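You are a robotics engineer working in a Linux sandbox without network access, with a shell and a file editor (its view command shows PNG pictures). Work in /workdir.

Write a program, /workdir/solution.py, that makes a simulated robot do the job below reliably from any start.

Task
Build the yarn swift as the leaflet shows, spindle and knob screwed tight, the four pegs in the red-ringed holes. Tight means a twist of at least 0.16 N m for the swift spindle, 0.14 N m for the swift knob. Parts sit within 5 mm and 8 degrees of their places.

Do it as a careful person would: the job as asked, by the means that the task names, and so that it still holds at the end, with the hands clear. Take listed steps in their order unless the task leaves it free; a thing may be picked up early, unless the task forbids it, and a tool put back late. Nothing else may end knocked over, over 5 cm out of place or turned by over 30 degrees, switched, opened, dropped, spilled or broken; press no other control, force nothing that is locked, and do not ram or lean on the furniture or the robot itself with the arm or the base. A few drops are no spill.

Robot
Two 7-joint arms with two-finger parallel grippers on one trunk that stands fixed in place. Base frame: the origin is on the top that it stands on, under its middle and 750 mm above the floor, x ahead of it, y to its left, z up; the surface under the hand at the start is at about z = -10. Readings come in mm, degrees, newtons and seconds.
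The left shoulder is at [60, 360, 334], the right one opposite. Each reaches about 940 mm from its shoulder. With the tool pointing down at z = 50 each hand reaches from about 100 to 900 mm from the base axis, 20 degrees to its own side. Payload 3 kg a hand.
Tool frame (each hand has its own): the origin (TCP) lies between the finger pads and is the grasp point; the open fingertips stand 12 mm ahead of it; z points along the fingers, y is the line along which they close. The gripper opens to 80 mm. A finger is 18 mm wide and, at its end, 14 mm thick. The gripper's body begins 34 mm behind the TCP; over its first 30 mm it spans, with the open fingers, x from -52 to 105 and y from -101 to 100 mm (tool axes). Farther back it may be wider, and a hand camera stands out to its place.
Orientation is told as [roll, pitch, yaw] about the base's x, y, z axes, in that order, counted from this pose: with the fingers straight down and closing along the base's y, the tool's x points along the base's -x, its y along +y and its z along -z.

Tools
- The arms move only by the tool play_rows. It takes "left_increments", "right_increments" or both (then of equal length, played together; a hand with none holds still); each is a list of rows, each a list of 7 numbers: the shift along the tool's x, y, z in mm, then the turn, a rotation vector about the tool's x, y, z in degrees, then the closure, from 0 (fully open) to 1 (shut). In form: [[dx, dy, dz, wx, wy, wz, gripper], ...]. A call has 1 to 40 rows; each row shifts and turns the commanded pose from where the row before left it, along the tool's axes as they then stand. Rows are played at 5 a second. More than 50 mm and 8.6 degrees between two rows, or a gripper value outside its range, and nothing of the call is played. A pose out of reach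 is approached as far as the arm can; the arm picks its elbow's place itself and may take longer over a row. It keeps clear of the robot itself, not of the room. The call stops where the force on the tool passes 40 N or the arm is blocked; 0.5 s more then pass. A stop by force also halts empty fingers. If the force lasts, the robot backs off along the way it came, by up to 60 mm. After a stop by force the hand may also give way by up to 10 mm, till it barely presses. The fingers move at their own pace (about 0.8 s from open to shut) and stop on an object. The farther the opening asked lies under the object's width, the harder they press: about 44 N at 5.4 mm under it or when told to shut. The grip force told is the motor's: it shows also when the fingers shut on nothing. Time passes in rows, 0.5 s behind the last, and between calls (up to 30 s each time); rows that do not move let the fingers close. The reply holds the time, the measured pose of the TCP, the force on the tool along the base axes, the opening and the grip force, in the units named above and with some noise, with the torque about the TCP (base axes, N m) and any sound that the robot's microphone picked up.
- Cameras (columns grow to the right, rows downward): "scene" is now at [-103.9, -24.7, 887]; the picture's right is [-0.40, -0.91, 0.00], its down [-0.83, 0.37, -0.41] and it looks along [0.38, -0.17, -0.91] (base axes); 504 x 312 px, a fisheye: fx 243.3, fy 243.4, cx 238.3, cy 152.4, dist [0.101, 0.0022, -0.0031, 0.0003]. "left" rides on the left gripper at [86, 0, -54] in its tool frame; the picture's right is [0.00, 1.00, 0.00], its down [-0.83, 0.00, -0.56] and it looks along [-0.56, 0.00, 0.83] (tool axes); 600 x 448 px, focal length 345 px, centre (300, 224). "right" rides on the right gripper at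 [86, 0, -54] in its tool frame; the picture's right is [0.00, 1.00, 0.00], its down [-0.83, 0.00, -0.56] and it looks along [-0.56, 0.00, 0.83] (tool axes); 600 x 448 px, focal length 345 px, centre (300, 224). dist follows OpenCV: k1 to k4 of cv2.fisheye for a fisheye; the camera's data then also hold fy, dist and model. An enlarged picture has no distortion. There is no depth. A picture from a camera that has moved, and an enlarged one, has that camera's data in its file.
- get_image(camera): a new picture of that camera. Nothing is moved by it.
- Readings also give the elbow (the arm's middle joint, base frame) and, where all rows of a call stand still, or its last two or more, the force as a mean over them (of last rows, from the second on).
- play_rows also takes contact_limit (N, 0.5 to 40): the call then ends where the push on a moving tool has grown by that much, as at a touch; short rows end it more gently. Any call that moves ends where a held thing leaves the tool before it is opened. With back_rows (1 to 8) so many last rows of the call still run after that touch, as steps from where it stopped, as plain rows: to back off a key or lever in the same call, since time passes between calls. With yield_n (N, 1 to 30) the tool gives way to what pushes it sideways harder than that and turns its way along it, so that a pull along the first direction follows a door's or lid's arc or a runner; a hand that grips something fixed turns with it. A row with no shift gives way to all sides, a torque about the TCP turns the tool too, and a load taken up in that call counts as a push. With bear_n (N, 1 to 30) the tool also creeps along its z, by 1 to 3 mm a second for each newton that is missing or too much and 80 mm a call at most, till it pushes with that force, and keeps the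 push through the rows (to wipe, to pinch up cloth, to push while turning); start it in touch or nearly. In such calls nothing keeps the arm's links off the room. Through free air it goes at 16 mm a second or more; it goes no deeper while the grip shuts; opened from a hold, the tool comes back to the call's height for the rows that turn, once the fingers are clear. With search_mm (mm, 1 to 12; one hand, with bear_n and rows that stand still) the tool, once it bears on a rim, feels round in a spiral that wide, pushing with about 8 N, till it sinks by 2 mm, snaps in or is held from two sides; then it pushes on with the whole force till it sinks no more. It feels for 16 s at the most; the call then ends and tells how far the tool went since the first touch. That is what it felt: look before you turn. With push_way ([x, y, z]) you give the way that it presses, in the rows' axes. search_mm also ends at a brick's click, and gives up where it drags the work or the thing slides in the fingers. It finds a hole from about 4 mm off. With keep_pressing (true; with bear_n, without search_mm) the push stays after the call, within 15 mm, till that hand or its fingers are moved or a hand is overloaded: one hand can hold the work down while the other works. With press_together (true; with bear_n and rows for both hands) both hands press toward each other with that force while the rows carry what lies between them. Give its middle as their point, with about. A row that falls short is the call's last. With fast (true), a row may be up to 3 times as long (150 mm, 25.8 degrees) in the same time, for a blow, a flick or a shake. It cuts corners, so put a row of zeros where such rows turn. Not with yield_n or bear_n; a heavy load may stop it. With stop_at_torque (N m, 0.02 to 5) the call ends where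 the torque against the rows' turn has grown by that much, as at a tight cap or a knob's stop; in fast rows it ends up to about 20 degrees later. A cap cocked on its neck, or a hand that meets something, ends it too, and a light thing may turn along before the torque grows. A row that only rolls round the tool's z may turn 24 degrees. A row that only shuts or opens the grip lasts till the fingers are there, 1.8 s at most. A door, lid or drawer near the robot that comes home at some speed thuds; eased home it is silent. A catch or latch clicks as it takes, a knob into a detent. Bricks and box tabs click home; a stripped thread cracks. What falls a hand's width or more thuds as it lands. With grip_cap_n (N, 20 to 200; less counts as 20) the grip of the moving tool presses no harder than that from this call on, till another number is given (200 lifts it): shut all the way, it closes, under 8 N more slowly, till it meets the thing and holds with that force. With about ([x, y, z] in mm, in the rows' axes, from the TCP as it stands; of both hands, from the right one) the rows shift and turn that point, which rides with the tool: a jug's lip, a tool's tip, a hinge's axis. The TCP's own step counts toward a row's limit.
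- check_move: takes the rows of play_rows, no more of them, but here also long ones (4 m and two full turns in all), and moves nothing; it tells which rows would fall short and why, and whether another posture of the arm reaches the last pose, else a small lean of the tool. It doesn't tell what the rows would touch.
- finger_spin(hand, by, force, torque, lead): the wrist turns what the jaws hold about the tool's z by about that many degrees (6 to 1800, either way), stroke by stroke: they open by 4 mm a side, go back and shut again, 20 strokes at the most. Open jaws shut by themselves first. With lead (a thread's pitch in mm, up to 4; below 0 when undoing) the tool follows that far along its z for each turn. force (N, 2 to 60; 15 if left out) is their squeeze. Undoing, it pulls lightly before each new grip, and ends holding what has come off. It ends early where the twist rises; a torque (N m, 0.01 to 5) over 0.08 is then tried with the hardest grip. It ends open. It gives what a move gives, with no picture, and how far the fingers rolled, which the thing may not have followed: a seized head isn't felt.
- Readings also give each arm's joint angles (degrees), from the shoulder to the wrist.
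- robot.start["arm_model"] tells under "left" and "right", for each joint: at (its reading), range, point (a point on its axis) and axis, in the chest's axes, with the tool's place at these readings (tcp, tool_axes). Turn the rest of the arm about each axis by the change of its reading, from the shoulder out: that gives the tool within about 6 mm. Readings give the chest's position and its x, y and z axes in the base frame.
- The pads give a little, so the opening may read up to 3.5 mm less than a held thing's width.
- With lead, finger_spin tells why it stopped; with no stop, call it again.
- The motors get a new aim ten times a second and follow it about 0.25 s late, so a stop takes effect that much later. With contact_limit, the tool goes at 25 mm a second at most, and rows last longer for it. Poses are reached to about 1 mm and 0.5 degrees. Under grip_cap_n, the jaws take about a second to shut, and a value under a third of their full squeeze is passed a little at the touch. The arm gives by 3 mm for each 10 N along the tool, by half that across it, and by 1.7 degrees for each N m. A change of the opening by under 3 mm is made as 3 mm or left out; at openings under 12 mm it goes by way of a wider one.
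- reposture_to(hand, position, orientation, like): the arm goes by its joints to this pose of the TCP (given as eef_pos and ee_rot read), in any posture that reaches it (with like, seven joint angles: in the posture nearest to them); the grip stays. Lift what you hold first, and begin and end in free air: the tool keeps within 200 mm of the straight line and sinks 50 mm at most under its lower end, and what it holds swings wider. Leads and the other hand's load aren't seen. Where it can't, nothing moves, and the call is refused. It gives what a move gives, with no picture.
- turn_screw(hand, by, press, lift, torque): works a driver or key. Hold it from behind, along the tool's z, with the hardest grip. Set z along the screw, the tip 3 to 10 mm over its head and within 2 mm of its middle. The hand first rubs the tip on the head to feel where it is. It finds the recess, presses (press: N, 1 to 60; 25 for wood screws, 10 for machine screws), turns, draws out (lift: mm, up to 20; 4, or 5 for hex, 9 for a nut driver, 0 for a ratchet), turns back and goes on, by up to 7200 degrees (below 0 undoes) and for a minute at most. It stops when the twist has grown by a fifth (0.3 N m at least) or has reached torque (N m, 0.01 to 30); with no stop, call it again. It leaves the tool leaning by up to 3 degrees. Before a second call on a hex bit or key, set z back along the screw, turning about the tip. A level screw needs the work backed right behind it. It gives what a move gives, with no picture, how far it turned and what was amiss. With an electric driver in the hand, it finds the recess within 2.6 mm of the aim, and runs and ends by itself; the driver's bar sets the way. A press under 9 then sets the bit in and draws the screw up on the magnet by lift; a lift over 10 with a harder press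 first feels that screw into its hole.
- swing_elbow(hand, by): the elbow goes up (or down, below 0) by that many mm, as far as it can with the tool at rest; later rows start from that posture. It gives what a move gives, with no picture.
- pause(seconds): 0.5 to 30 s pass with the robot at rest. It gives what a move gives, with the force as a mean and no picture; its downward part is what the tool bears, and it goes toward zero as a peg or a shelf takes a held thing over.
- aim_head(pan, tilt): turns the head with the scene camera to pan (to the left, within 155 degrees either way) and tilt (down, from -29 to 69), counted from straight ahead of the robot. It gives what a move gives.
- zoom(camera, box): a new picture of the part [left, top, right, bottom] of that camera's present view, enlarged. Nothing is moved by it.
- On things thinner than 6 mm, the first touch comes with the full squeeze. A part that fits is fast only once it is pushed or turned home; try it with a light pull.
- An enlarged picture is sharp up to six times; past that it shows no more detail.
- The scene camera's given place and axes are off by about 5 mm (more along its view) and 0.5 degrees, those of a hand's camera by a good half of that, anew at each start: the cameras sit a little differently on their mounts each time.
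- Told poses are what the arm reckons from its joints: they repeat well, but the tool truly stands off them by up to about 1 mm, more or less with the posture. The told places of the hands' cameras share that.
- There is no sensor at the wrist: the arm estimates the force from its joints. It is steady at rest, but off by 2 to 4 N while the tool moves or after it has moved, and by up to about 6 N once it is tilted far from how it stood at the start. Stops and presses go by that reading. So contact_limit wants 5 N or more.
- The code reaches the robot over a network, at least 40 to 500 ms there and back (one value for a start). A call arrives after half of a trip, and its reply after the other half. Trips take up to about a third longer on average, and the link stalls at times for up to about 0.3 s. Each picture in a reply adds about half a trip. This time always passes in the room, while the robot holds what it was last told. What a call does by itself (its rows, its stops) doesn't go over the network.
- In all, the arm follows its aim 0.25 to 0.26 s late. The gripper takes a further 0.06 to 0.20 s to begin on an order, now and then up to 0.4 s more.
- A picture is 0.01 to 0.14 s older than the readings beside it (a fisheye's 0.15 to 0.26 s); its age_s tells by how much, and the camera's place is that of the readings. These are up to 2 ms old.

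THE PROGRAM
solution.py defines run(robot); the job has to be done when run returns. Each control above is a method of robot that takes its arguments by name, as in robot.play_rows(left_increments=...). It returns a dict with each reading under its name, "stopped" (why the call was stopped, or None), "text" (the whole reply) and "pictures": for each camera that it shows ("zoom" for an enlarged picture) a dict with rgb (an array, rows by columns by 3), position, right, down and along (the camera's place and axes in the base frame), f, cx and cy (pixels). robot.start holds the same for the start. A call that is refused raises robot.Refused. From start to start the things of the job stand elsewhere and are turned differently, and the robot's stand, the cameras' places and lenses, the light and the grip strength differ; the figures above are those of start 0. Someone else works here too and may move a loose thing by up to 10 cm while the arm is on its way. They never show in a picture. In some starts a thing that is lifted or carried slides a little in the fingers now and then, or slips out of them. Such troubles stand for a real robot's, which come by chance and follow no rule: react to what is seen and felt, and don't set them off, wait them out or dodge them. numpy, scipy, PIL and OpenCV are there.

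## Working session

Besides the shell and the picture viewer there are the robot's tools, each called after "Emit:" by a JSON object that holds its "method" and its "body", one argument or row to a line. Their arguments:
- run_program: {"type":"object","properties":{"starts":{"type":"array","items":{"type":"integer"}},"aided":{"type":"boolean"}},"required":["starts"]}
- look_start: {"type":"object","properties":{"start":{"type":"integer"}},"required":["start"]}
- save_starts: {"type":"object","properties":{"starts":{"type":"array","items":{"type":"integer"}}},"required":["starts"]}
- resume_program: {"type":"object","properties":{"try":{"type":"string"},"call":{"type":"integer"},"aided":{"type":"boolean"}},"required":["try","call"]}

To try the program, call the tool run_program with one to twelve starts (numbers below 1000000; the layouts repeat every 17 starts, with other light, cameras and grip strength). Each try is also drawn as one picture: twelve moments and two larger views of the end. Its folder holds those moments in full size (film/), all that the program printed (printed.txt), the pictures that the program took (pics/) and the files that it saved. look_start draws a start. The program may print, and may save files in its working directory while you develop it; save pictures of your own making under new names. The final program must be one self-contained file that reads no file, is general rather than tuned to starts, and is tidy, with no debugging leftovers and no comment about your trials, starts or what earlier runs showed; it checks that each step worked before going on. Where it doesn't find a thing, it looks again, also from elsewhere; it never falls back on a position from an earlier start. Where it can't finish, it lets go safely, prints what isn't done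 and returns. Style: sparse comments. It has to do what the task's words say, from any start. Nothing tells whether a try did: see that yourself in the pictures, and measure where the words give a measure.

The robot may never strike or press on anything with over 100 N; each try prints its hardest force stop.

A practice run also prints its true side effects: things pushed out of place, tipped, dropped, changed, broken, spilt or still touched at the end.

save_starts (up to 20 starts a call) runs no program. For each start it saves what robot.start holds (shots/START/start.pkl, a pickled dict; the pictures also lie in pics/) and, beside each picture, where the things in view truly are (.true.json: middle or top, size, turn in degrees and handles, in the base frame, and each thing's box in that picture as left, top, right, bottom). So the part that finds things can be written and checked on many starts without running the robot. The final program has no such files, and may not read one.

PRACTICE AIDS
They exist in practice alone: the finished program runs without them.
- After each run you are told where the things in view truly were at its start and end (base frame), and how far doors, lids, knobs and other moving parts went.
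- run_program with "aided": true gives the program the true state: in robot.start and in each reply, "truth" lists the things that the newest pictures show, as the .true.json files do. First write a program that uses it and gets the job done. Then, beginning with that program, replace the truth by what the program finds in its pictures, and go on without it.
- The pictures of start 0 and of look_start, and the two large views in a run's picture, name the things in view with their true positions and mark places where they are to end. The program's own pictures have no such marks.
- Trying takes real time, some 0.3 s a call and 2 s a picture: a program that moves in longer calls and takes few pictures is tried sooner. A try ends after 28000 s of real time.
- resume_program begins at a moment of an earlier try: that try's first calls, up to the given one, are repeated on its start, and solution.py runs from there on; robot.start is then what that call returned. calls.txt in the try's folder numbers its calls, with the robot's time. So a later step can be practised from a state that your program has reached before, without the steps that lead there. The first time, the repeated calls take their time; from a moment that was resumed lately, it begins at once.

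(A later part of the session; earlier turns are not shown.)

```bash
cd /workdir && ls && wc -l src/*.py && cat solution.py && cat dev/build.py && ls runs | tail -20
```

```text
dev
pics
runs
shots
solution.py
src
start0
  112 src/p1_geometry.py
  200 src/p2_shapes.py
  237 src/p3_vision.py
  153 src/p4_kinematics.py
  319 src/p5_arm.py
  269 src/p6_cell.py
  264 src/p7_handling.py
  420 src/p8_job.py
 1974 total
exec(open('/workdir/dev/trial.py').read()); STOP['setbacks']=8
RESUME[:]=['052_start228',507]
_build=Job.build
def build(self):
    arm,peg=self.arms[0],self.loose('peg')[-1]
    peg.pose=arm.tool@inv(shift(0,0,94*self.scale)@DOWN)
    log('proud',self.let_go(arm,peg))
    peg.pose=self.seat('peg'); self.built.append(peg); self.holes.pop(0); self.recover()
    _build(self)
Job.build=build
import glob,re,sys
s=''.join(open(f).read().strip('\n')+'\n\n\n' for f in sorted(glob.glob('/workdir/src/p*.py'))).rstrip('\n')+'\n'
open(sys.argv[1] if sys.argv[1:] else '/workdir/solution.py','w').write(re.sub(r'\n{4,}','\n\n\n',s))
052_start228
052_start229
052_start230
052_start231
052_start232
053_start228
054_start228
055_start228
056_start228
057_start228
058_start228
059_start228
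060_start228
061_start228
062_start228
063_start232
064_start228
065_start228
066_start228
068_start228
```

```bash
cd /workdir && cat runs/068_start228/log.txt | cut -c1-220 | head -150
```

```text
 512  clings True 0.80 [ -0.8 -10.7   0.9  -3.7  -0.9   0. ]
 512 rock 26
 519  clings False 0.90 [-1.3  0.3 -2.6  3.8 -0.2 -0. ]
 520  watch peg 0.73 [0.6 4.3] -1.7 dz -0.6
 520  measure peg 0.80 1.4 true ('1.0', 4)
 520 proud 1.4163469798078552
 524 take peg left cost 4 tilt 0 grip 0 skew 0 [  0.   0. 170.] [ 76.  10.  -1. 116.   0.  54. -15.]
 529  track l peg in block True 0.00>0.59 [ 207.6 -204.5   68.2] [-0.4 -0.5  0. ]
 531  track l peg in block True 0.59>0.59 [ 207.6 -204.6   68.4] [ 0.  -0.1  0.2]
 538  gap 13.5 of 13.7 36.4 [-0.5 -0.8  0.1]
 541  inspect peg 0.73 [ 1.2 -0.1 -1.8 -0.1  0.1  0. ]
 541 insert peg left cost 2 [  0.   0. 100.] [  83.  -17.   -2.  135.   -1.   62. -175.]
 544  inspect peg 0.69 [-0.6  0.2  0.7  0.1 -0.   0. ]
 545  watch peg 0.84 [-1.7  0.4] -0.8 dz -0.3
 547  inspect peg 0.68 [-0.1  0.   0.1  0.  -0.   0. ]
 548  watch peg 0.75 [0.  0.1] 0.0 dz -0.3
 552  short 1.6
 553   stopped play_rows row 13 (left): force on tool changed
 556  clings False 0.68 [-2.6 -1.9 -0.4 -1.9  0.3 -0. ]
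 557  watch peg 0.75 [-1.1  0.4] -0.4 dz -0.3
 557  measure peg 0.79 1.6 true ('0.7', 4)
 557 ADDED peg t=964
 559 take peg left cost 4 tilt 0 grip 0 skew 0 [  0.   0. 170.] [ 77.  18.  -0. 105.   0.  57. -43.]
 563  track l peg in block True 0.00>0.53 [ 201.5 -256.7   68.3] [-0.5 -0.7  0.1]
 565  track l peg in block True 0.53>0.51 [ 201.2 -256.9   68.3] [-0.2 -0.2  0.1]
 572  gap 13.5 of 13.7 35.8 [ 1.6  1.5 -0.3]
 575  inspect peg 0.69 [-0.8  0.3 -1.   0.3  0.9 -0. ]
 575 insert peg left cost 1 [  0.   0. 100.] [ 54. -21.   1. 139.  -0.  61.   7.]
 578  inspect peg 0.78 [ 1.  -0.4 -0.8 -0.2 -0.5  0. ]
 579  watch peg 0.81 [ 1.1 -0.4] -0.0 dz 0.3
 581  inspect peg 0.78 [ 0.9  0.1 -0.2 -0.2 -0.2  0. ]
 582  watch peg 0.75 [-0.2 -0.1] -0.1 dz -0.1
 586  short 0.1
 587   stopped play_rows row 13 (left): force on tool changed
 590  clings False 0.77 [ 1.6 -1.9  1.4 -1.5  0.3 -0. ]
 591  watch peg 0.73 [-0.3  1.1] 0.5 dz -0.3
 591  measure peg 0.83 1.8 true ('0.7', 2)
 591 ADDED peg t=1024
 593 take peg left cost 37 tilt 30 grip 4 skew 0 [  0.   0. 170.] [  72.   33.   -2.   82.   30.   77. -119.]
 599  track l peg in block True 0.00>0.76 [ 194.8 -309.1   68.1] [-1.2 -1.1 -0.1]
 606  gap 13.5 of 13.7 36.3 [3.7 1.5 1.7]
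 609  inspect peg 0.77 [ 1.4 -0.1 -0.3 -0.2 -1.5  0.1]
 609 insert peg left cost 16 [  0.   0. 100.] [  50.  -34.   -2.  147.   -1.   96. -179.]
 613  inspect peg 0.78 [ 0.1  0.3  0.2  0.1 -0.3 -0. ]
 614  watch peg 0.86 [0.5 0.4] -0.2 dz -0.2
 616  inspect peg 0.80 [-0.5 -0.1  0.1  0.1  0.2 -0.1]
 617  watch peg 0.86 [-0.2  0.2] 0.1 dz -0.4
 621  short 0.6
 622   stopped play_rows row 14 (left): force on tool changed
 625  clings False 0.91 [-0.9  0.4 -2.6  0.7  0.1 -0. ]
 626  watch peg 0.84 [ 0.5 -1. ] -0.4 dz -0.1
 626  measure peg 0.82 0.2 true ('0.6', 1)
 626 ADDED peg t=1087
 631 VERDICT sp 0/0/0 da 1/1/0 pa 1/1/0 kn 0/0/0 sk -1/1/4 sk -2/1/4 sk -2/1/2 sk -1/1/1
```

```bash
cd /workdir && cat src/p1_geometry.py src/p2_shapes.py src/p3_vision.py
```

```text
"""Builds the yarn swift: spindle, washer, dark arm, pale arm, knob and four pegs.

Things are found by matching the edges of their shapes in the pictures. Each move is planned
against a model of the arms and the things, and each step is checked by sight or touch.
Lengths are in mm, angles in degrees, poses are 4 x 4 matrices in the base frame.
"""
import itertools
from collections import namedtuple
from contextlib import suppress

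import cv2
import numpy as np
from numpy.linalg import inv, norm
from scipy.sparse.csgraph import dijkstra
from scipy.spatial import cKDTree
from scipy.spatial.transform import Rotation

X, Y, Z = np.eye(3)
DOWN = np.diag([-1., 1., -1., 1.])


class Setback(Exception):
    """A step did not work out and may be tried again."""


# ---------------------------------------------------------------- geometry

def unit(v):
    return v / np.maximum(norm(v, axis=-1, keepdims=True), 1e-9)


def dot(a, b):
    return (a * b).sum(-1)


def shift(*p):
    T = np.eye(4)
    T[:3, 3] = np.ravel(p)
    return T


def spin(axis, angle=1.):
    T = np.eye(4)
    T[:3, :3] = Rotation.from_rotvec(np.multiply(axis, angle), degrees=True).as_matrix()
    return T


def frame(origin, z, x):
    T = shift(origin)
    z = unit(np.array(z, float))
    x = unit(x - z * dot(z, np.array(x)))
    T[:3, :3] = np.stack([x, np.cross(z, x), z], 1)
    return T


def carry(T, points):
    return np.asarray(points) @ np.swapaxes(T[..., :3, :3], -1, -2) + (
        T[..., None, :3, 3] if T.ndim > 2 else T[:3, 3])


def carry_edges(T, edges):
    return np.hstack([carry(T, edges[:, :3]), edges[:, 3:] @ T[:3, :3].T])


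def rotvec(T):
    return Rotation.from_matrix(T[..., :3, :3]).as_rotvec(degrees=True)


def heading(v):
    return np.degrees(np.arctan2(v[1], v[0]))


def lean(T):
    return np.degrees(np.arccos(np.clip(T[2, 2], -1, 1)))


def cheapest(options, default=(np.inf, None, None)):
    return min(options, key=lambda option: option[0], default=default)


def near(A, B, distance, angle):
    return norm(A[:3, 3] - B[:3, 3]) < distance and norm(rotvec(inv(A) @ B)) < angle


def between(A, B, step, angle=8.):
    """Poses on the straight way from A to B, both included."""
    turn, way = rotvec(inv(A) @ B), B[:3, 3] - A[:3, 3]
    count = int(np.ceil(max(norm(way) / step, norm(turn) / angle, 1)))
    return [shift(way * t) @ A @ spin(turn, t) for t in np.linspace(0, 1, count + 1)]


def solid_distance(points, solids):
    """Distance to the nearest solid; a solid is (pose, half sizes, radius added in its plan)."""
    if not solids:
        return np.full(points.shape[:-1], 1e3)
    poses, half, radius = (np.array(part, np.float32) for part in zip(*solids))
    flat = points.reshape(-1, 3).astype(np.float32)
    local = np.swapaxes(poses[:, :3, :3], 1, 2) @ (flat.T - poses[:, :3, 3:])
    x, y, z = np.swapaxes(abs(local) - half[..., None], 0, 1)

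    def corner(a, b):
        return np.sqrt(np.maximum(a, 0) ** 2 + np.maximum(b, 0) ** 2) + np.minimum(np.maximum(a, b), 0)
    return corner(corner(x, y) - radius[:, None], z).min(0).reshape(points.shape[:-1])


def drum(radius, low, high, x=0., y=0.):
    return shift(x, y, (low + high) / 2), np.array([0, 0, (high - low) / 2]), radius


def brick(low, high, radius=0.):
    return shift(np.add(low, high) / 2), np.subtract(high, low) / 2, radius


# ---------------------------------------------------------------- shapes, at the kit's nominal size

def circle(radius, height, step, x=0.):
    a = np.linspace(0, 2 * np.pi, max(12, int(2 * np.pi * radius / step)), endpoint=False)
    cos, sin = np.cos(a), np.sin(a)
    return np.stack([x + radius * cos, radius * sin, height + 0 * a, -sin, cos, 0 * a], 1)


def stroke(a, b, step):
    a, way = np.array(a, float), np.subtract(b, a)
    count = max(1, int(round(norm(way) / step)))
    t = (np.arange(count)[:, None] + .5) / count
    return np.hstack([a + t * way, np.tile(unit(way), (count, 1))])


class Shape:
    """Gives its edges as rows of a point and a direction."""

    def edges(self, eye, step):
        edges = np.vstack(self.outline(eye, step))
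        rays = edges[:, None, :3] + unit(eye - edges[:, None, :3]) * np.geomspace(.6, 130, 30)[:, None]
        return edges[~self.holds(*np.moveaxis(rays, -1, 0)).any(1)]


class Turned(Shape):
    """A turned part. Its profile lists radius, height and whether a line shows there."""

    def __init__(self, profile, solids, rings=()):
        self.r, self.h, self.line = np.array([(0, profile[0][1], 0), *profile, (0, profile[-1][1], 0)]).T
        self.solids, self.rings = solids, rings

    def holds(self, x, y, z):
        return np.hypot(x, y) < np.interp(z, self.h + 1e-4 * np.arange(len(self.h)), self.r) - .25

    def outline(self, eye, step):
        r, h, dr, dh = self.r, self.h, np.diff(self.r), np.diff(self.h)
        parts = [circle(*ring, step) for ring in self.rings]
        for i in range(1, len(r) - 1):
            ring = circle(r[i], h[i], step)
            reach = ring[:, :2] @ eye[:2] / r[i] - r[i]
            below, above = (dh[k] * reach > dr[k] * (eye[2] - h[i]) for k in (i - 1, i))
            parts.append(ring[(below != above) | (below & (self.line[i] > 0))])
            if dh[i] > 0:
                cos = (r[i] + dr[i] / dh[i] * (eye[2] - h[i])) / max(norm(eye[:2]), 1e-6)
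                for a in np.arctan2(eye[1], eye[0]) + np.arccos(cos) * np.array([-1, 1]) if abs(cos) < 1 else ():
                    parts.append(stroke(*[(r[k] * np.cos(a), r[k] * np.sin(a), h[k]) for k in (i, i + 1)], step))
        return parts


class Bar(Shape):
    """An arm of the swift, along x, with its notch up or down."""
    HOLES, RINGED, THICK = (110, 140, 170), 140, 22.
    solids = [brick((-190, -15, 0), (190, 15, 22))]

    def __init__(self, notch_up):
        self.notch_up = notch_up

    def holds(self, x, y, z):
        notch = (abs(x) < 16) & ((z > 10.7) if self.notch_up else (z < 11.3))
        return (abs(x) < 189.7) & (abs(y) < 14.7) & (z > .3) & (z < 21.7) & ~notch

    def outline(self, eye, step):
        back, face = (0, 22) if self.notch_up else (22, 0)
        parts = [circle(6.5, z, step / 2) for z in (11, back)]
        for s in (-1, 1):
            parts += [circle(5.5, z, step / 2, s * x) for x in self.HOLES for z in (0, 22)]
            parts += [circle(10.5, 22, step / 2, s * self.RINGED),
                      stroke((-190, s * 15, back), (190, s * 15, back), step * 3),
                      stroke((-15, s * 15, 11), (15, s * 15, 11), step),
                      stroke((s * 17, -15, face), (s * 17, 15, face), step)]
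            parts += [stroke((s * 190, -15, z), (s * 190, 15, z), step) for z in (0, 22)]
            for y in (-15, 15):
                parts += [stroke((s * 17, y, face), (s * 190, y, face), step * 3),
                          stroke((s * 15.2, y, 11), (s * 16, y, face), step),
                          stroke((s * 190, y, 0), (s * 190, y, 22), step)]
        return parts


class Tent(Shape):
    """The leaflet: its front edge lies along x and it leans back toward y."""
    solids = [(shift(0, 79, 131) @ spin(X, 60), np.array([218, 160, 12]), 0.), brick((-218, 142, 0), (218, 200, 262))]

    def holds(self, x, y, z):
        return z < -1

    def outline(self, eye, step):
        corners = [(-213, 0, 2), (213, 0, 2), (213, 151, 268), (-213, 151, 268)]
        facing = dot(unit(eye), [0, -.87, .49]) > .55
        return [stroke(corners[i - 1], corners[i], step) for i in range(4)] if facing else [np.zeros((0, 6))]


TOP = np.array([465., 745., 0.])
PEG_TOP = [(9, 16, 1), (9, 21, 0), (6.5, 29, 0), (6.5, 99.8, 0), (9.3, 108.1, 0), (6, 116, 1)]
PEG_SOLIDS = [drum(9, 16, 24), drum(6.5, 0, 116), drum(9.3, 104, 114)]
STANDS = {'washer on block': [drum(32, -24, -16), drum(14, -24, 0), drum(6, 0, 8)], 'peg in block': [drum(34, -5, 16)]}
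SHAPES = {
    'foot': Turned([(83, 0, 0), (84.9, 1.7, 0), (84.8, 31, 0), (81.8, 36, 0), (60.6, 49.7, 0), (21.8, 52.3, 1),
                    (21.8, 55.7, 1), (4.9, 56, 0), (4.9, 67, 0), (4.2, 67.7, 0), (3.9, 69.8, 1)],
                   [drum(85, 0, 38), drum(70, 0, 48), drum(22, 0, 55), drum(5, 0, 70)]),
    'spindle': Turned([(16, 0, 1), (16, 16, 1), (18, 24.8, 0), (18, 60, 0), (13.1, 68.2, 0), (18, 78, 0),
                       (18, 85.2, 1), (5.9, 85.3, 0), (5.9, 113.2, 1), (4, 113.4, 0), (4, 123.5, 0), (3.3, 125, 1)],
                      [drum(18, 0, 85), drum(6, 0, 125)]),
    'washer': Turned([(28, 0, 1), (28, 4, 1)], [drum(28, 0, 4)], rings=[(6.5, 4)]),
    'washer on block': Turned([(31.3, -24, 0), (32, -23.2, 0), (32, -16.6, 0), (31, -16, 0), (14, -16, 0), (14, 0, 0),
                               (28, 0, 1), (28, 4, 1)], [drum(28, 0, 4)] + STANDS['washer on block'], rings=[(6.5, 4)]),
    'knob': Turned([(11, 0, 1), (11, 13, 0), (15.9, 17.1, 0), (15.9, 28.7, 0), (14.3, 31.7, 0), (6, 36, 0)],
                   [drum(11, 0, 36), drum(16, 15, 33)], rings=[(4.3, 0)]),
    'peg': Turned([(3.5, 0, 0), (5, 2.5, 0), (5, 16, 0)] + PEG_TOP, PEG_SOLIDS),
    'peg in block': Turned(PEG_TOP, PEG_SOLIDS + STANDS['peg in block']),
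    'ring': Turned([(10.5, 21.9, 0), (10.5, 22, 1)], [], rings=[(5.6, 22)]),
    'dark arm': Bar(notch_up=True),
    'pale arm': Bar(notch_up=False),
    'leaflet': Tent(),
}


def lying(height, middle, tilt=90):
    return shift(0, 0, height) @ spin(Y, tilt) @ shift(0, 0, -middle)


# The ways in which a thing can rest on the table, the usual one first:
# its shape, its pose, the step of the turns to try, and the slack of the search.
RESTS = {
    'foot': [('foot', np.eye(4), 360, 5.)],
    'washer': [('washer on block', shift(0, 0, 24), 360, 2.), ('washer', np.eye(4), 360, 2.),
               ('washer', lying(7, 2, 10), 60, 2.), ('washer', lying(19, 2, 40), 20, 2.)],
    'knob': [('knob', np.eye(4), 360, 2.), ('knob', lying(16, 20, 94), 20, 2.), ('knob', lying(19, 18, 152), 30, 2.),
             ('knob', lying(19, 18, 118), 20, 2.), ('knob', lying(18, 18, 180), 360, 2.)],
    'spindle': [('spindle', lying(18, 55), 7.5, 3.), ('spindle', np.eye(4), 360, 2.)],
    'peg': [('peg in block', shift(0, 0, 5), 360, 1.6), ('peg', lying(9.2, 58), 6, 2.5),
            ('peg', lying(21, 58, 104), 6, 2.5), ('peg', shift(0, 0, 21), 360, 1.6)],
    'leaflet': [('leaflet', np.eye(4), 5, 12.)],
}
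for _kind in ('dark arm', 'pale arm'):
    RESTS[_kind] = [(_kind, shift(-Bar.RINGED, 0, 0), 2, 3.), (_kind, shift(0, 11, 15) @ spin(X, 90), 180, 2.5),
                    (_kind, shift(0, 0, 22) @ spin(X, 180), 360, 2.5)]


def scaled(T, scale):
    return shift(T[:3, 3] * (scale - 1)) @ T


def place_solids(T, solids, scale=1.):
    return [(T @ scaled(P, scale), half * scale, r * scale) for P, half, r in solids]


class Thing:
    def __init__(self, kind, form, pose, scale, score=0.):
        self.kind, self.form, self.pose, self.scale, self.score = kind, form, pose, scale, score
        self.paleness, self.misses = 0., 0

    def moved(self, move, score=0.):
        growth = norm(move[:3, 0])
        return Thing(self.kind, self.form, move @ self.pose / [growth, growth, growth, 1], self.scale * growth, score)

    @property
    def shape(self):
        return SHAPES[self.form]

    @property
    def is_bar(self):
        return isinstance(self.shape, Bar)

    @property
    def spot(self):
        return self.pose[:3, 3]

    @property
    def spine(self):
        return carry(self.pose, self.balls()[:, :3])

    @property
    def middle(self):
        return self.spine.mean(0)

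    @property
    def heights(self):
        return np.vstack([self.edges(self.spot + 1e3 * side, 4) for side in (X, Y, Z)])[:, 2]

    def at(self, *point):
        return carry(self.pose, np.multiply(point, self.scale))

    def solids(self):
        return place_solids(self.pose, self.shape.solids, self.scale)

    def edges(self, eye, step, move=np.eye(4)):
        T = move @ self.pose * [self.scale, self.scale, self.scale, 1]
        return carry_edges(T, self.shape.edges(carry(inv(T), eye), step))

    def balls(self):
        """Balls that cover it, in its own frame."""
        if isinstance(self.shape, Turned):
            radius, low, high = self.shape.r.max(), self.shape.h[0], self.shape.h[-1]
            end = min(radius, high - low) / 2
            balls = [(0, 0, z, radius) for z in np.linspace(low + end, high - end, 6)]
        else:
            balls = [(x, 0, 11, 19) for x in np.linspace(-178, 178, 15)]
        return np.column_stack([np.multiply(balls, self.scale), np.full(len(balls), 25)])


# ---------------------------------------------------------------- seeing

class View:
    """One undistorted picture with its camera, and the solids that may hide things in it."""

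    def __init__(self, picture, correction=np.eye(4), blockers=()):
        self.pose = correction @ frame(picture['position'], picture['along'], np.array(picture['right']))
        self.f, self.middle = picture['f'], np.array([picture['cx'], picture['cy']]) - .5
        mix = np.array([[.33, .33, .33], [.8, -.8, 0], [.3, .3, -.6]], np.float32)
        colours = picture['rgb'].astype(np.float32) @ mix.T
        self.colours = colours / (np.median(colours[..., 0]) / 2 + 55)
        self.size = np.array(colours.shape[1::-1])
        self.blockers, self.fields = list(blockers), {}

    @property
    def eye(self):
        return self.pose[:3, 3]

    def pixels(self, points, pose=None):
        p = carry(inv(self.pose if pose is None else pose), points)
        return self.middle + self.f * p[..., :2] / np.maximum(p[..., 2:], 1)

    def frames(self, points, margin=3):
        uv = self.pixels(points)
        return ((uv > margin) & (uv < self.size - 1 - margin)).all(-1)

    def pixel_size(self, point):
        return max(dot(point - self.eye, self.pose[:3, 2]), 40) / self.f

    def normals(self, edges):
        along = self.pixels(edges[:, :3] + .1 * edges[:, 3:]) - self.pixels(edges[:, :3])
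        return unit(along[:, ::-1] * [1, -1])

    def sample(self, pixels, sigma):
        """The blurred colours at an array of pixels."""
        flat = pixels.reshape(-1, 2)
        low = np.clip(flat.min(0) - 3 * sigma - 1, 0, self.size - 2).astype(int)
        high = np.clip(flat.max(0) + 3 * sigma + 2, low + 2, self.size).astype(int)
        patch = cv2.GaussianBlur(self.colours[low[1]:high[1], low[0]:high[0]], (0, 0), sigma)
        grid = np.float32(pixels - low).reshape(-1, *pixels.shape[-2:])
        return cv2.remap(patch, grid, None, cv2.INTER_LINEAR,
                         borderMode=cv2.BORDER_REPLICATE).reshape(*pixels.shape[:-1], 3)

    def field(self, spread):
        """The direction of the edges round each pixel, as a vector of twice their angle."""
        spread = 2 ** (round(2 * np.log2(spread)) / 2)
        if spread not in self.fields:
            sigma, uu, vv, uv = max(.7, spread / 3), 0, 0, 0
            for channel in cv2.split(self.colours):
                smooth = cv2.GaussianBlur(channel, (0, 0), sigma)
                du, dv = (cv2.Sobel(smooth, -1, *way, scale=sigma / 8) for way in ((1, 0), (0, 1)))
                uu, vv, uv = uu + du * du, vv + dv * dv, uv + du * dv
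            field = np.dstack([uu - vv, 2 * uv]) / (uu + vv + .02 ** 2 + 3 * np.median(uu + vv))[..., None]
            self.fields = dict([*self.fields.items()][-2:])
            self.fields[spread] = cv2.GaussianBlur(field, (0, 0), spread)
        return self.fields[spread]

    def hides(self, points, solids):
        way, hidden = unit(self.eye - points), np.zeros(len(points), bool)
        far, t = .8 * norm(self.eye - points, axis=1), np.full(len(points), 1.5)
        for _ in range(24):
            room = solid_distance(points + way * np.minimum(t, far)[:, None], solids)
            hidden |= room < -.3
            t += np.maximum(room, 1.5 + .02 * t)
        return hidden

    def expected_edges(self, thing, solids, move=np.eye(4)):
        edges = thing.edges(self.eye, np.clip(7 * self.pixel_size(thing.spot), 1, 4), move)
        edges = edges[self.frames(edges[:, :3])]
        return edges[~self.hides(edges[:, :3], self.blockers + solids)] if len(edges) else edges

    def colour(self, points):
        """Median brightness, redness and yellowness at those of the points that are in the picture."""
        points = points[self.frames(points)]
        return np.median(self.sample(self.pixels(points), 1), axis=0) if len(points) else np.zeros(3)

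    def nearest_edges(self, edges, reach):
        """For each expected edge point: how far aside a real edge runs, and how clear that is."""
        step = max(1., reach / 6)
        offsets = np.arange(-int(reach / step) - 2, int(reach / step) + 3) * step
        normal = self.normals(edges)[:, None]
        spots = self.pixels(edges[:, :3])[:, None] + normal * offsets[:, None]
        along = 1.5 * step * normal[..., ::-1] * [1, -1]
        left, middle, right = self.sample(np.stack([spots - along, spots, spots + along]), .7 * step)
        strip = (left + middle + right) / 3
        slope = norm(strip[:, 2:] - strip[:, :-2], axis=-1) / 2
        before, peak, after = slope[:, :-2], slope[:, 1:-1], slope[:, 2:]
        sharp = (peak >= before) & (peak > after) & (peak > norm(right - left, axis=-1)[:, 2:-2] / 2)
        aside = offsets[2:-2] + step * (after - before) / np.maximum(2 * (2 * peak - before - after), 1e-6)
        best = np.arange(len(edges)), (sharp * np.sqrt(peak) * np.exp(-(offsets[2:-2] / reach) ** 2)).argmax(1)
        clear = (sharp * peak ** 2 / (peak ** 2 + .018 ** 2))[best]
        return np.where(clear > 0, aside[best], 0), clear


def ring_and_wood(view, holes, scale):
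    """The colours just round some holes and a little farther out."""
    return [view.colour(np.vstack([hole + circle(radius * scale, 0, 3)[:, :3] for hole in holes]))
            for radius in (8.2, 13)]


def redness(view, hole, scale):
    ring, wood = ring_and_wood(view, [hole], scale)
    return (ring[1] - ring[2]) / (ring[0] + .2) - (wood[1] - wood[2]) / (wood[0] + .2)


def paleness(view, bar):
    ring, wood = ring_and_wood(view, [bar.at(x, 0, Bar.THICK) for x in (-Bar.RINGED, Bar.RINGED)], bar.scale)
    return (wood[0] + .05) / (ring[0] + .05)


def nudge(pivot, x):
    """A small move (shift, rotation vector and perhaps growth) given in the frame `pivot`."""
    return pivot @ shift(x[:3]) @ spin(x[3:6]) @ np.diag([1 + sum(x[6:])] * 3 + [1]) @ inv(pivot)


def solve(observe, spread, reach):
    """Finds the numbers x, expected at 0 +- spread, that lay the model's edges on the pictures' edges.

    observe(x) lists (view, edges, project), where project(x) gives those edges' pixels.
    Returns x and the share of the expected edges that was seen.
    """
    spread = np.array(spread, float)
    free, x = np.flatnonzero(spread), np.zeros(len(spread))
    for window in reach * np.array([1, .7, .45, .25, .1, 0]):
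        terms = []
        for view, edges, project in observe(x):
            if len(edges) < 6:
                continue
            size = view.pixel_size(edges[:, :3].mean(0))
            pixels = max(window / size, 2.5, .6 / size)
            aside, clear = view.nearest_edges(edges, pixels)
            normal, here = view.normals(edges), project(x)
            J = np.stack([dot(project(x + .001 * np.eye(len(x))[i]) - here, normal) / .001 for i in free], 1)
            terms.append(np.column_stack([aside, clear, np.full(len(edges), pixels / 3.5),
                                          np.full(len(edges), min(1, 40 / len(edges))), J]))
        if not terms:
            return x, 0.
        terms = np.vstack(terms)
        (aside, clear, noise, share), J = terms.T[:4], terms[:, 4:]
        miss = aside / 2
        for _ in range(5):
            weight = share * clear / (noise ** 2 + miss ** 2)
            step = np.linalg.solve((J.T * weight) @ J + np.diag(spread[free] ** -2),
                                   (J.T * weight) @ aside - x[free] / spread[free] ** 2)
            miss = aside - J @ step
        x[free] += step
    return x, float((clear * np.exp(-(miss / noise / 1.6) ** 2)).sum() / (len(miss) + 6))


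def fit(view, things, spread, reach, pivot, solids=(), starts=(np.eye(4),)):
    """The move that lays the things on their picture, and its score.

    spread is the doubt in their shift and turn about `pivot`, after one of the starting moves; solids may hide them.
    """
    def attempt(start):
        def observe(x):
            move = start @ nudge(pivot, x)
            edges = np.vstack([view.expected_edges(thing, [*solids] + place_solids(
                move, [solid for other in things if other is not thing for solid in other.solids()]), move)
                for thing in things])
            yield view, edges, lambda y: view.pixels(carry(start @ nudge(pivot, y) @ inv(move), edges[:, :3]))

        x, score = solve(observe, spread, reach)
        return start @ nudge(pivot, x), score

    return max(map(attempt, starts), key=lambda result: result[1])


def search(view, thing, turns, spots, slack, count, axis=Z):
    """The most promising moves of a thing, from the origin to one of the spots and by one of the turns."""
    best, which = np.full(len(spots), -1.), np.zeros(len(spots))
    tiles = np.unique(np.floor(spots[:, :2] / (.2 * view.eye[2] + 15 * slack)), axis=0, return_inverse=True)[1].ravel()
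    for members in (np.flatnonzero(tiles == i) for i in np.unique(tiles)):
        middle = spots[members].mean(0)
        moves = np.float32((spots[members] - middle) @ view.pose[:3, :3])
        field = view.field(slack / view.pixel_size(middle + thing.spot))
        for turn in turns:
            edges = thing.edges(view.eye, 2.5 * slack, shift(middle) @ spin(axis, turn))
            edges = edges[::max(1, len(edges) // 50)]
            if not len(edges):
                continue
            p = np.float32(carry(inv(view.pose), edges[:, :3]))
            zoom = np.float32(view.f) / np.maximum(p[:, 2] + moves[:, 2:], 1)
            u, v = ((p[:, i] + moves[:, i:i + 1]) * zoom + np.float32(view.middle[i]) for i in (0, 1))
            nu, nv = view.normals(edges).T
            wanted = np.float32(np.stack([nu * nu - nv * nv, 2 * nu * nv], 1))
            wanted -= .85 * wanted.mean(0)  # so that mere parallel lines count for little
            score = (cv2.remap(field, u, v, cv2.INTER_LINEAR).reshape(len(members), -1) @ wanted.ravel()
                     / norm(wanted, axis=1).sum())
            better = score > best[members]
            best[members[better]], which[members[better]] = score[better], turn
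    return peaks(best, which, spots, 5 * slack, count, axis)


def peaks(scores, turns, spots, apart, count, axis=Z):
    found = []
    while len(found) < count and len(scores) and scores.max() > .03:
        i = scores.argmax()
        found.append(shift(spots[i]) @ spin(axis, turns[i]))
        scores[norm(spots - spots[i], axis=1) < apart] = -1
    return found


def search_plan(view, marking, rectangles, height, pitch, turns, count):
    """The poses in which weighted rectangles best match what `marking` marks in a plan of the table."""
    grid, matches = np.mgrid[-500:1300:pitch, -1300:1300:pitch, :1][..., 0].T + height * Z, []
    plan = np.float32(marking(view.sample(view.pixels(grid), pitch / 2.5), grid))
    for turn in turns:
        kernel = np.zeros((201, 201), np.float32)
        for x, y, weight in rectangles:
            corners = carry(spin(Z, turn), [(x, y, 0), (-x, y, 0), (-x, -y, 0), (x, -y, 0)])
            cv2.polylines(kernel, [np.int32(corners[:, :2] / pitch + 100.5)], True, weight)
        kernel /= kernel[kernel > 0].sum()
        matches.append(cv2.filter2D(plan, -1, kernel, borderType=cv2.BORDER_CONSTANT).ravel())
    return peaks(np.max(matches, 0), turns[np.argmax(matches, 0)], grid.reshape(-1, 3), 80, count)


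def find_top(view):
    """The pose of the table's top, told by the reddish band that runs round it."""
    def bands(plan, _):
        return np.minimum(
            5 * cv2.morphologyEx(plan[..., 1] / (plan[..., 0] + .3), cv2.MORPH_TOPHAT, np.ones((6, 6))), 1)
    rims = [(*(TOP[:2] - inset), weight)
            for inset, weight in ((4, .6), (14, 1), (24, 1), (34, .6), (74, -2), (-36, -1))]
    for top in search_plan(view, bands, rims, 0, 10, np.arange(-66, 67, 1.5), 1):
        return top
    raise Setback('the table was not found')


def find_streaks(view, height, scale, free):
    """The poses in which something of an arm's size stands out from the free part of the table."""
    def streaks(plan, grid):
        plan = np.uint8(np.clip(100 * plan + [0, 100, 100], 0, 255))
        return np.minimum(norm(np.float32(plan) - cv2.medianBlur(plan, 25), axis=-1) / 25, 1) * free(grid)
    rectangles = [(185 * scale, 2, 1), (185 * scale, 8, 1), (210 * scale, 45, -1)]
    return search_plan(view, streaks, rectangles, height, 6, np.arange(0, 180, 3), 3)
```

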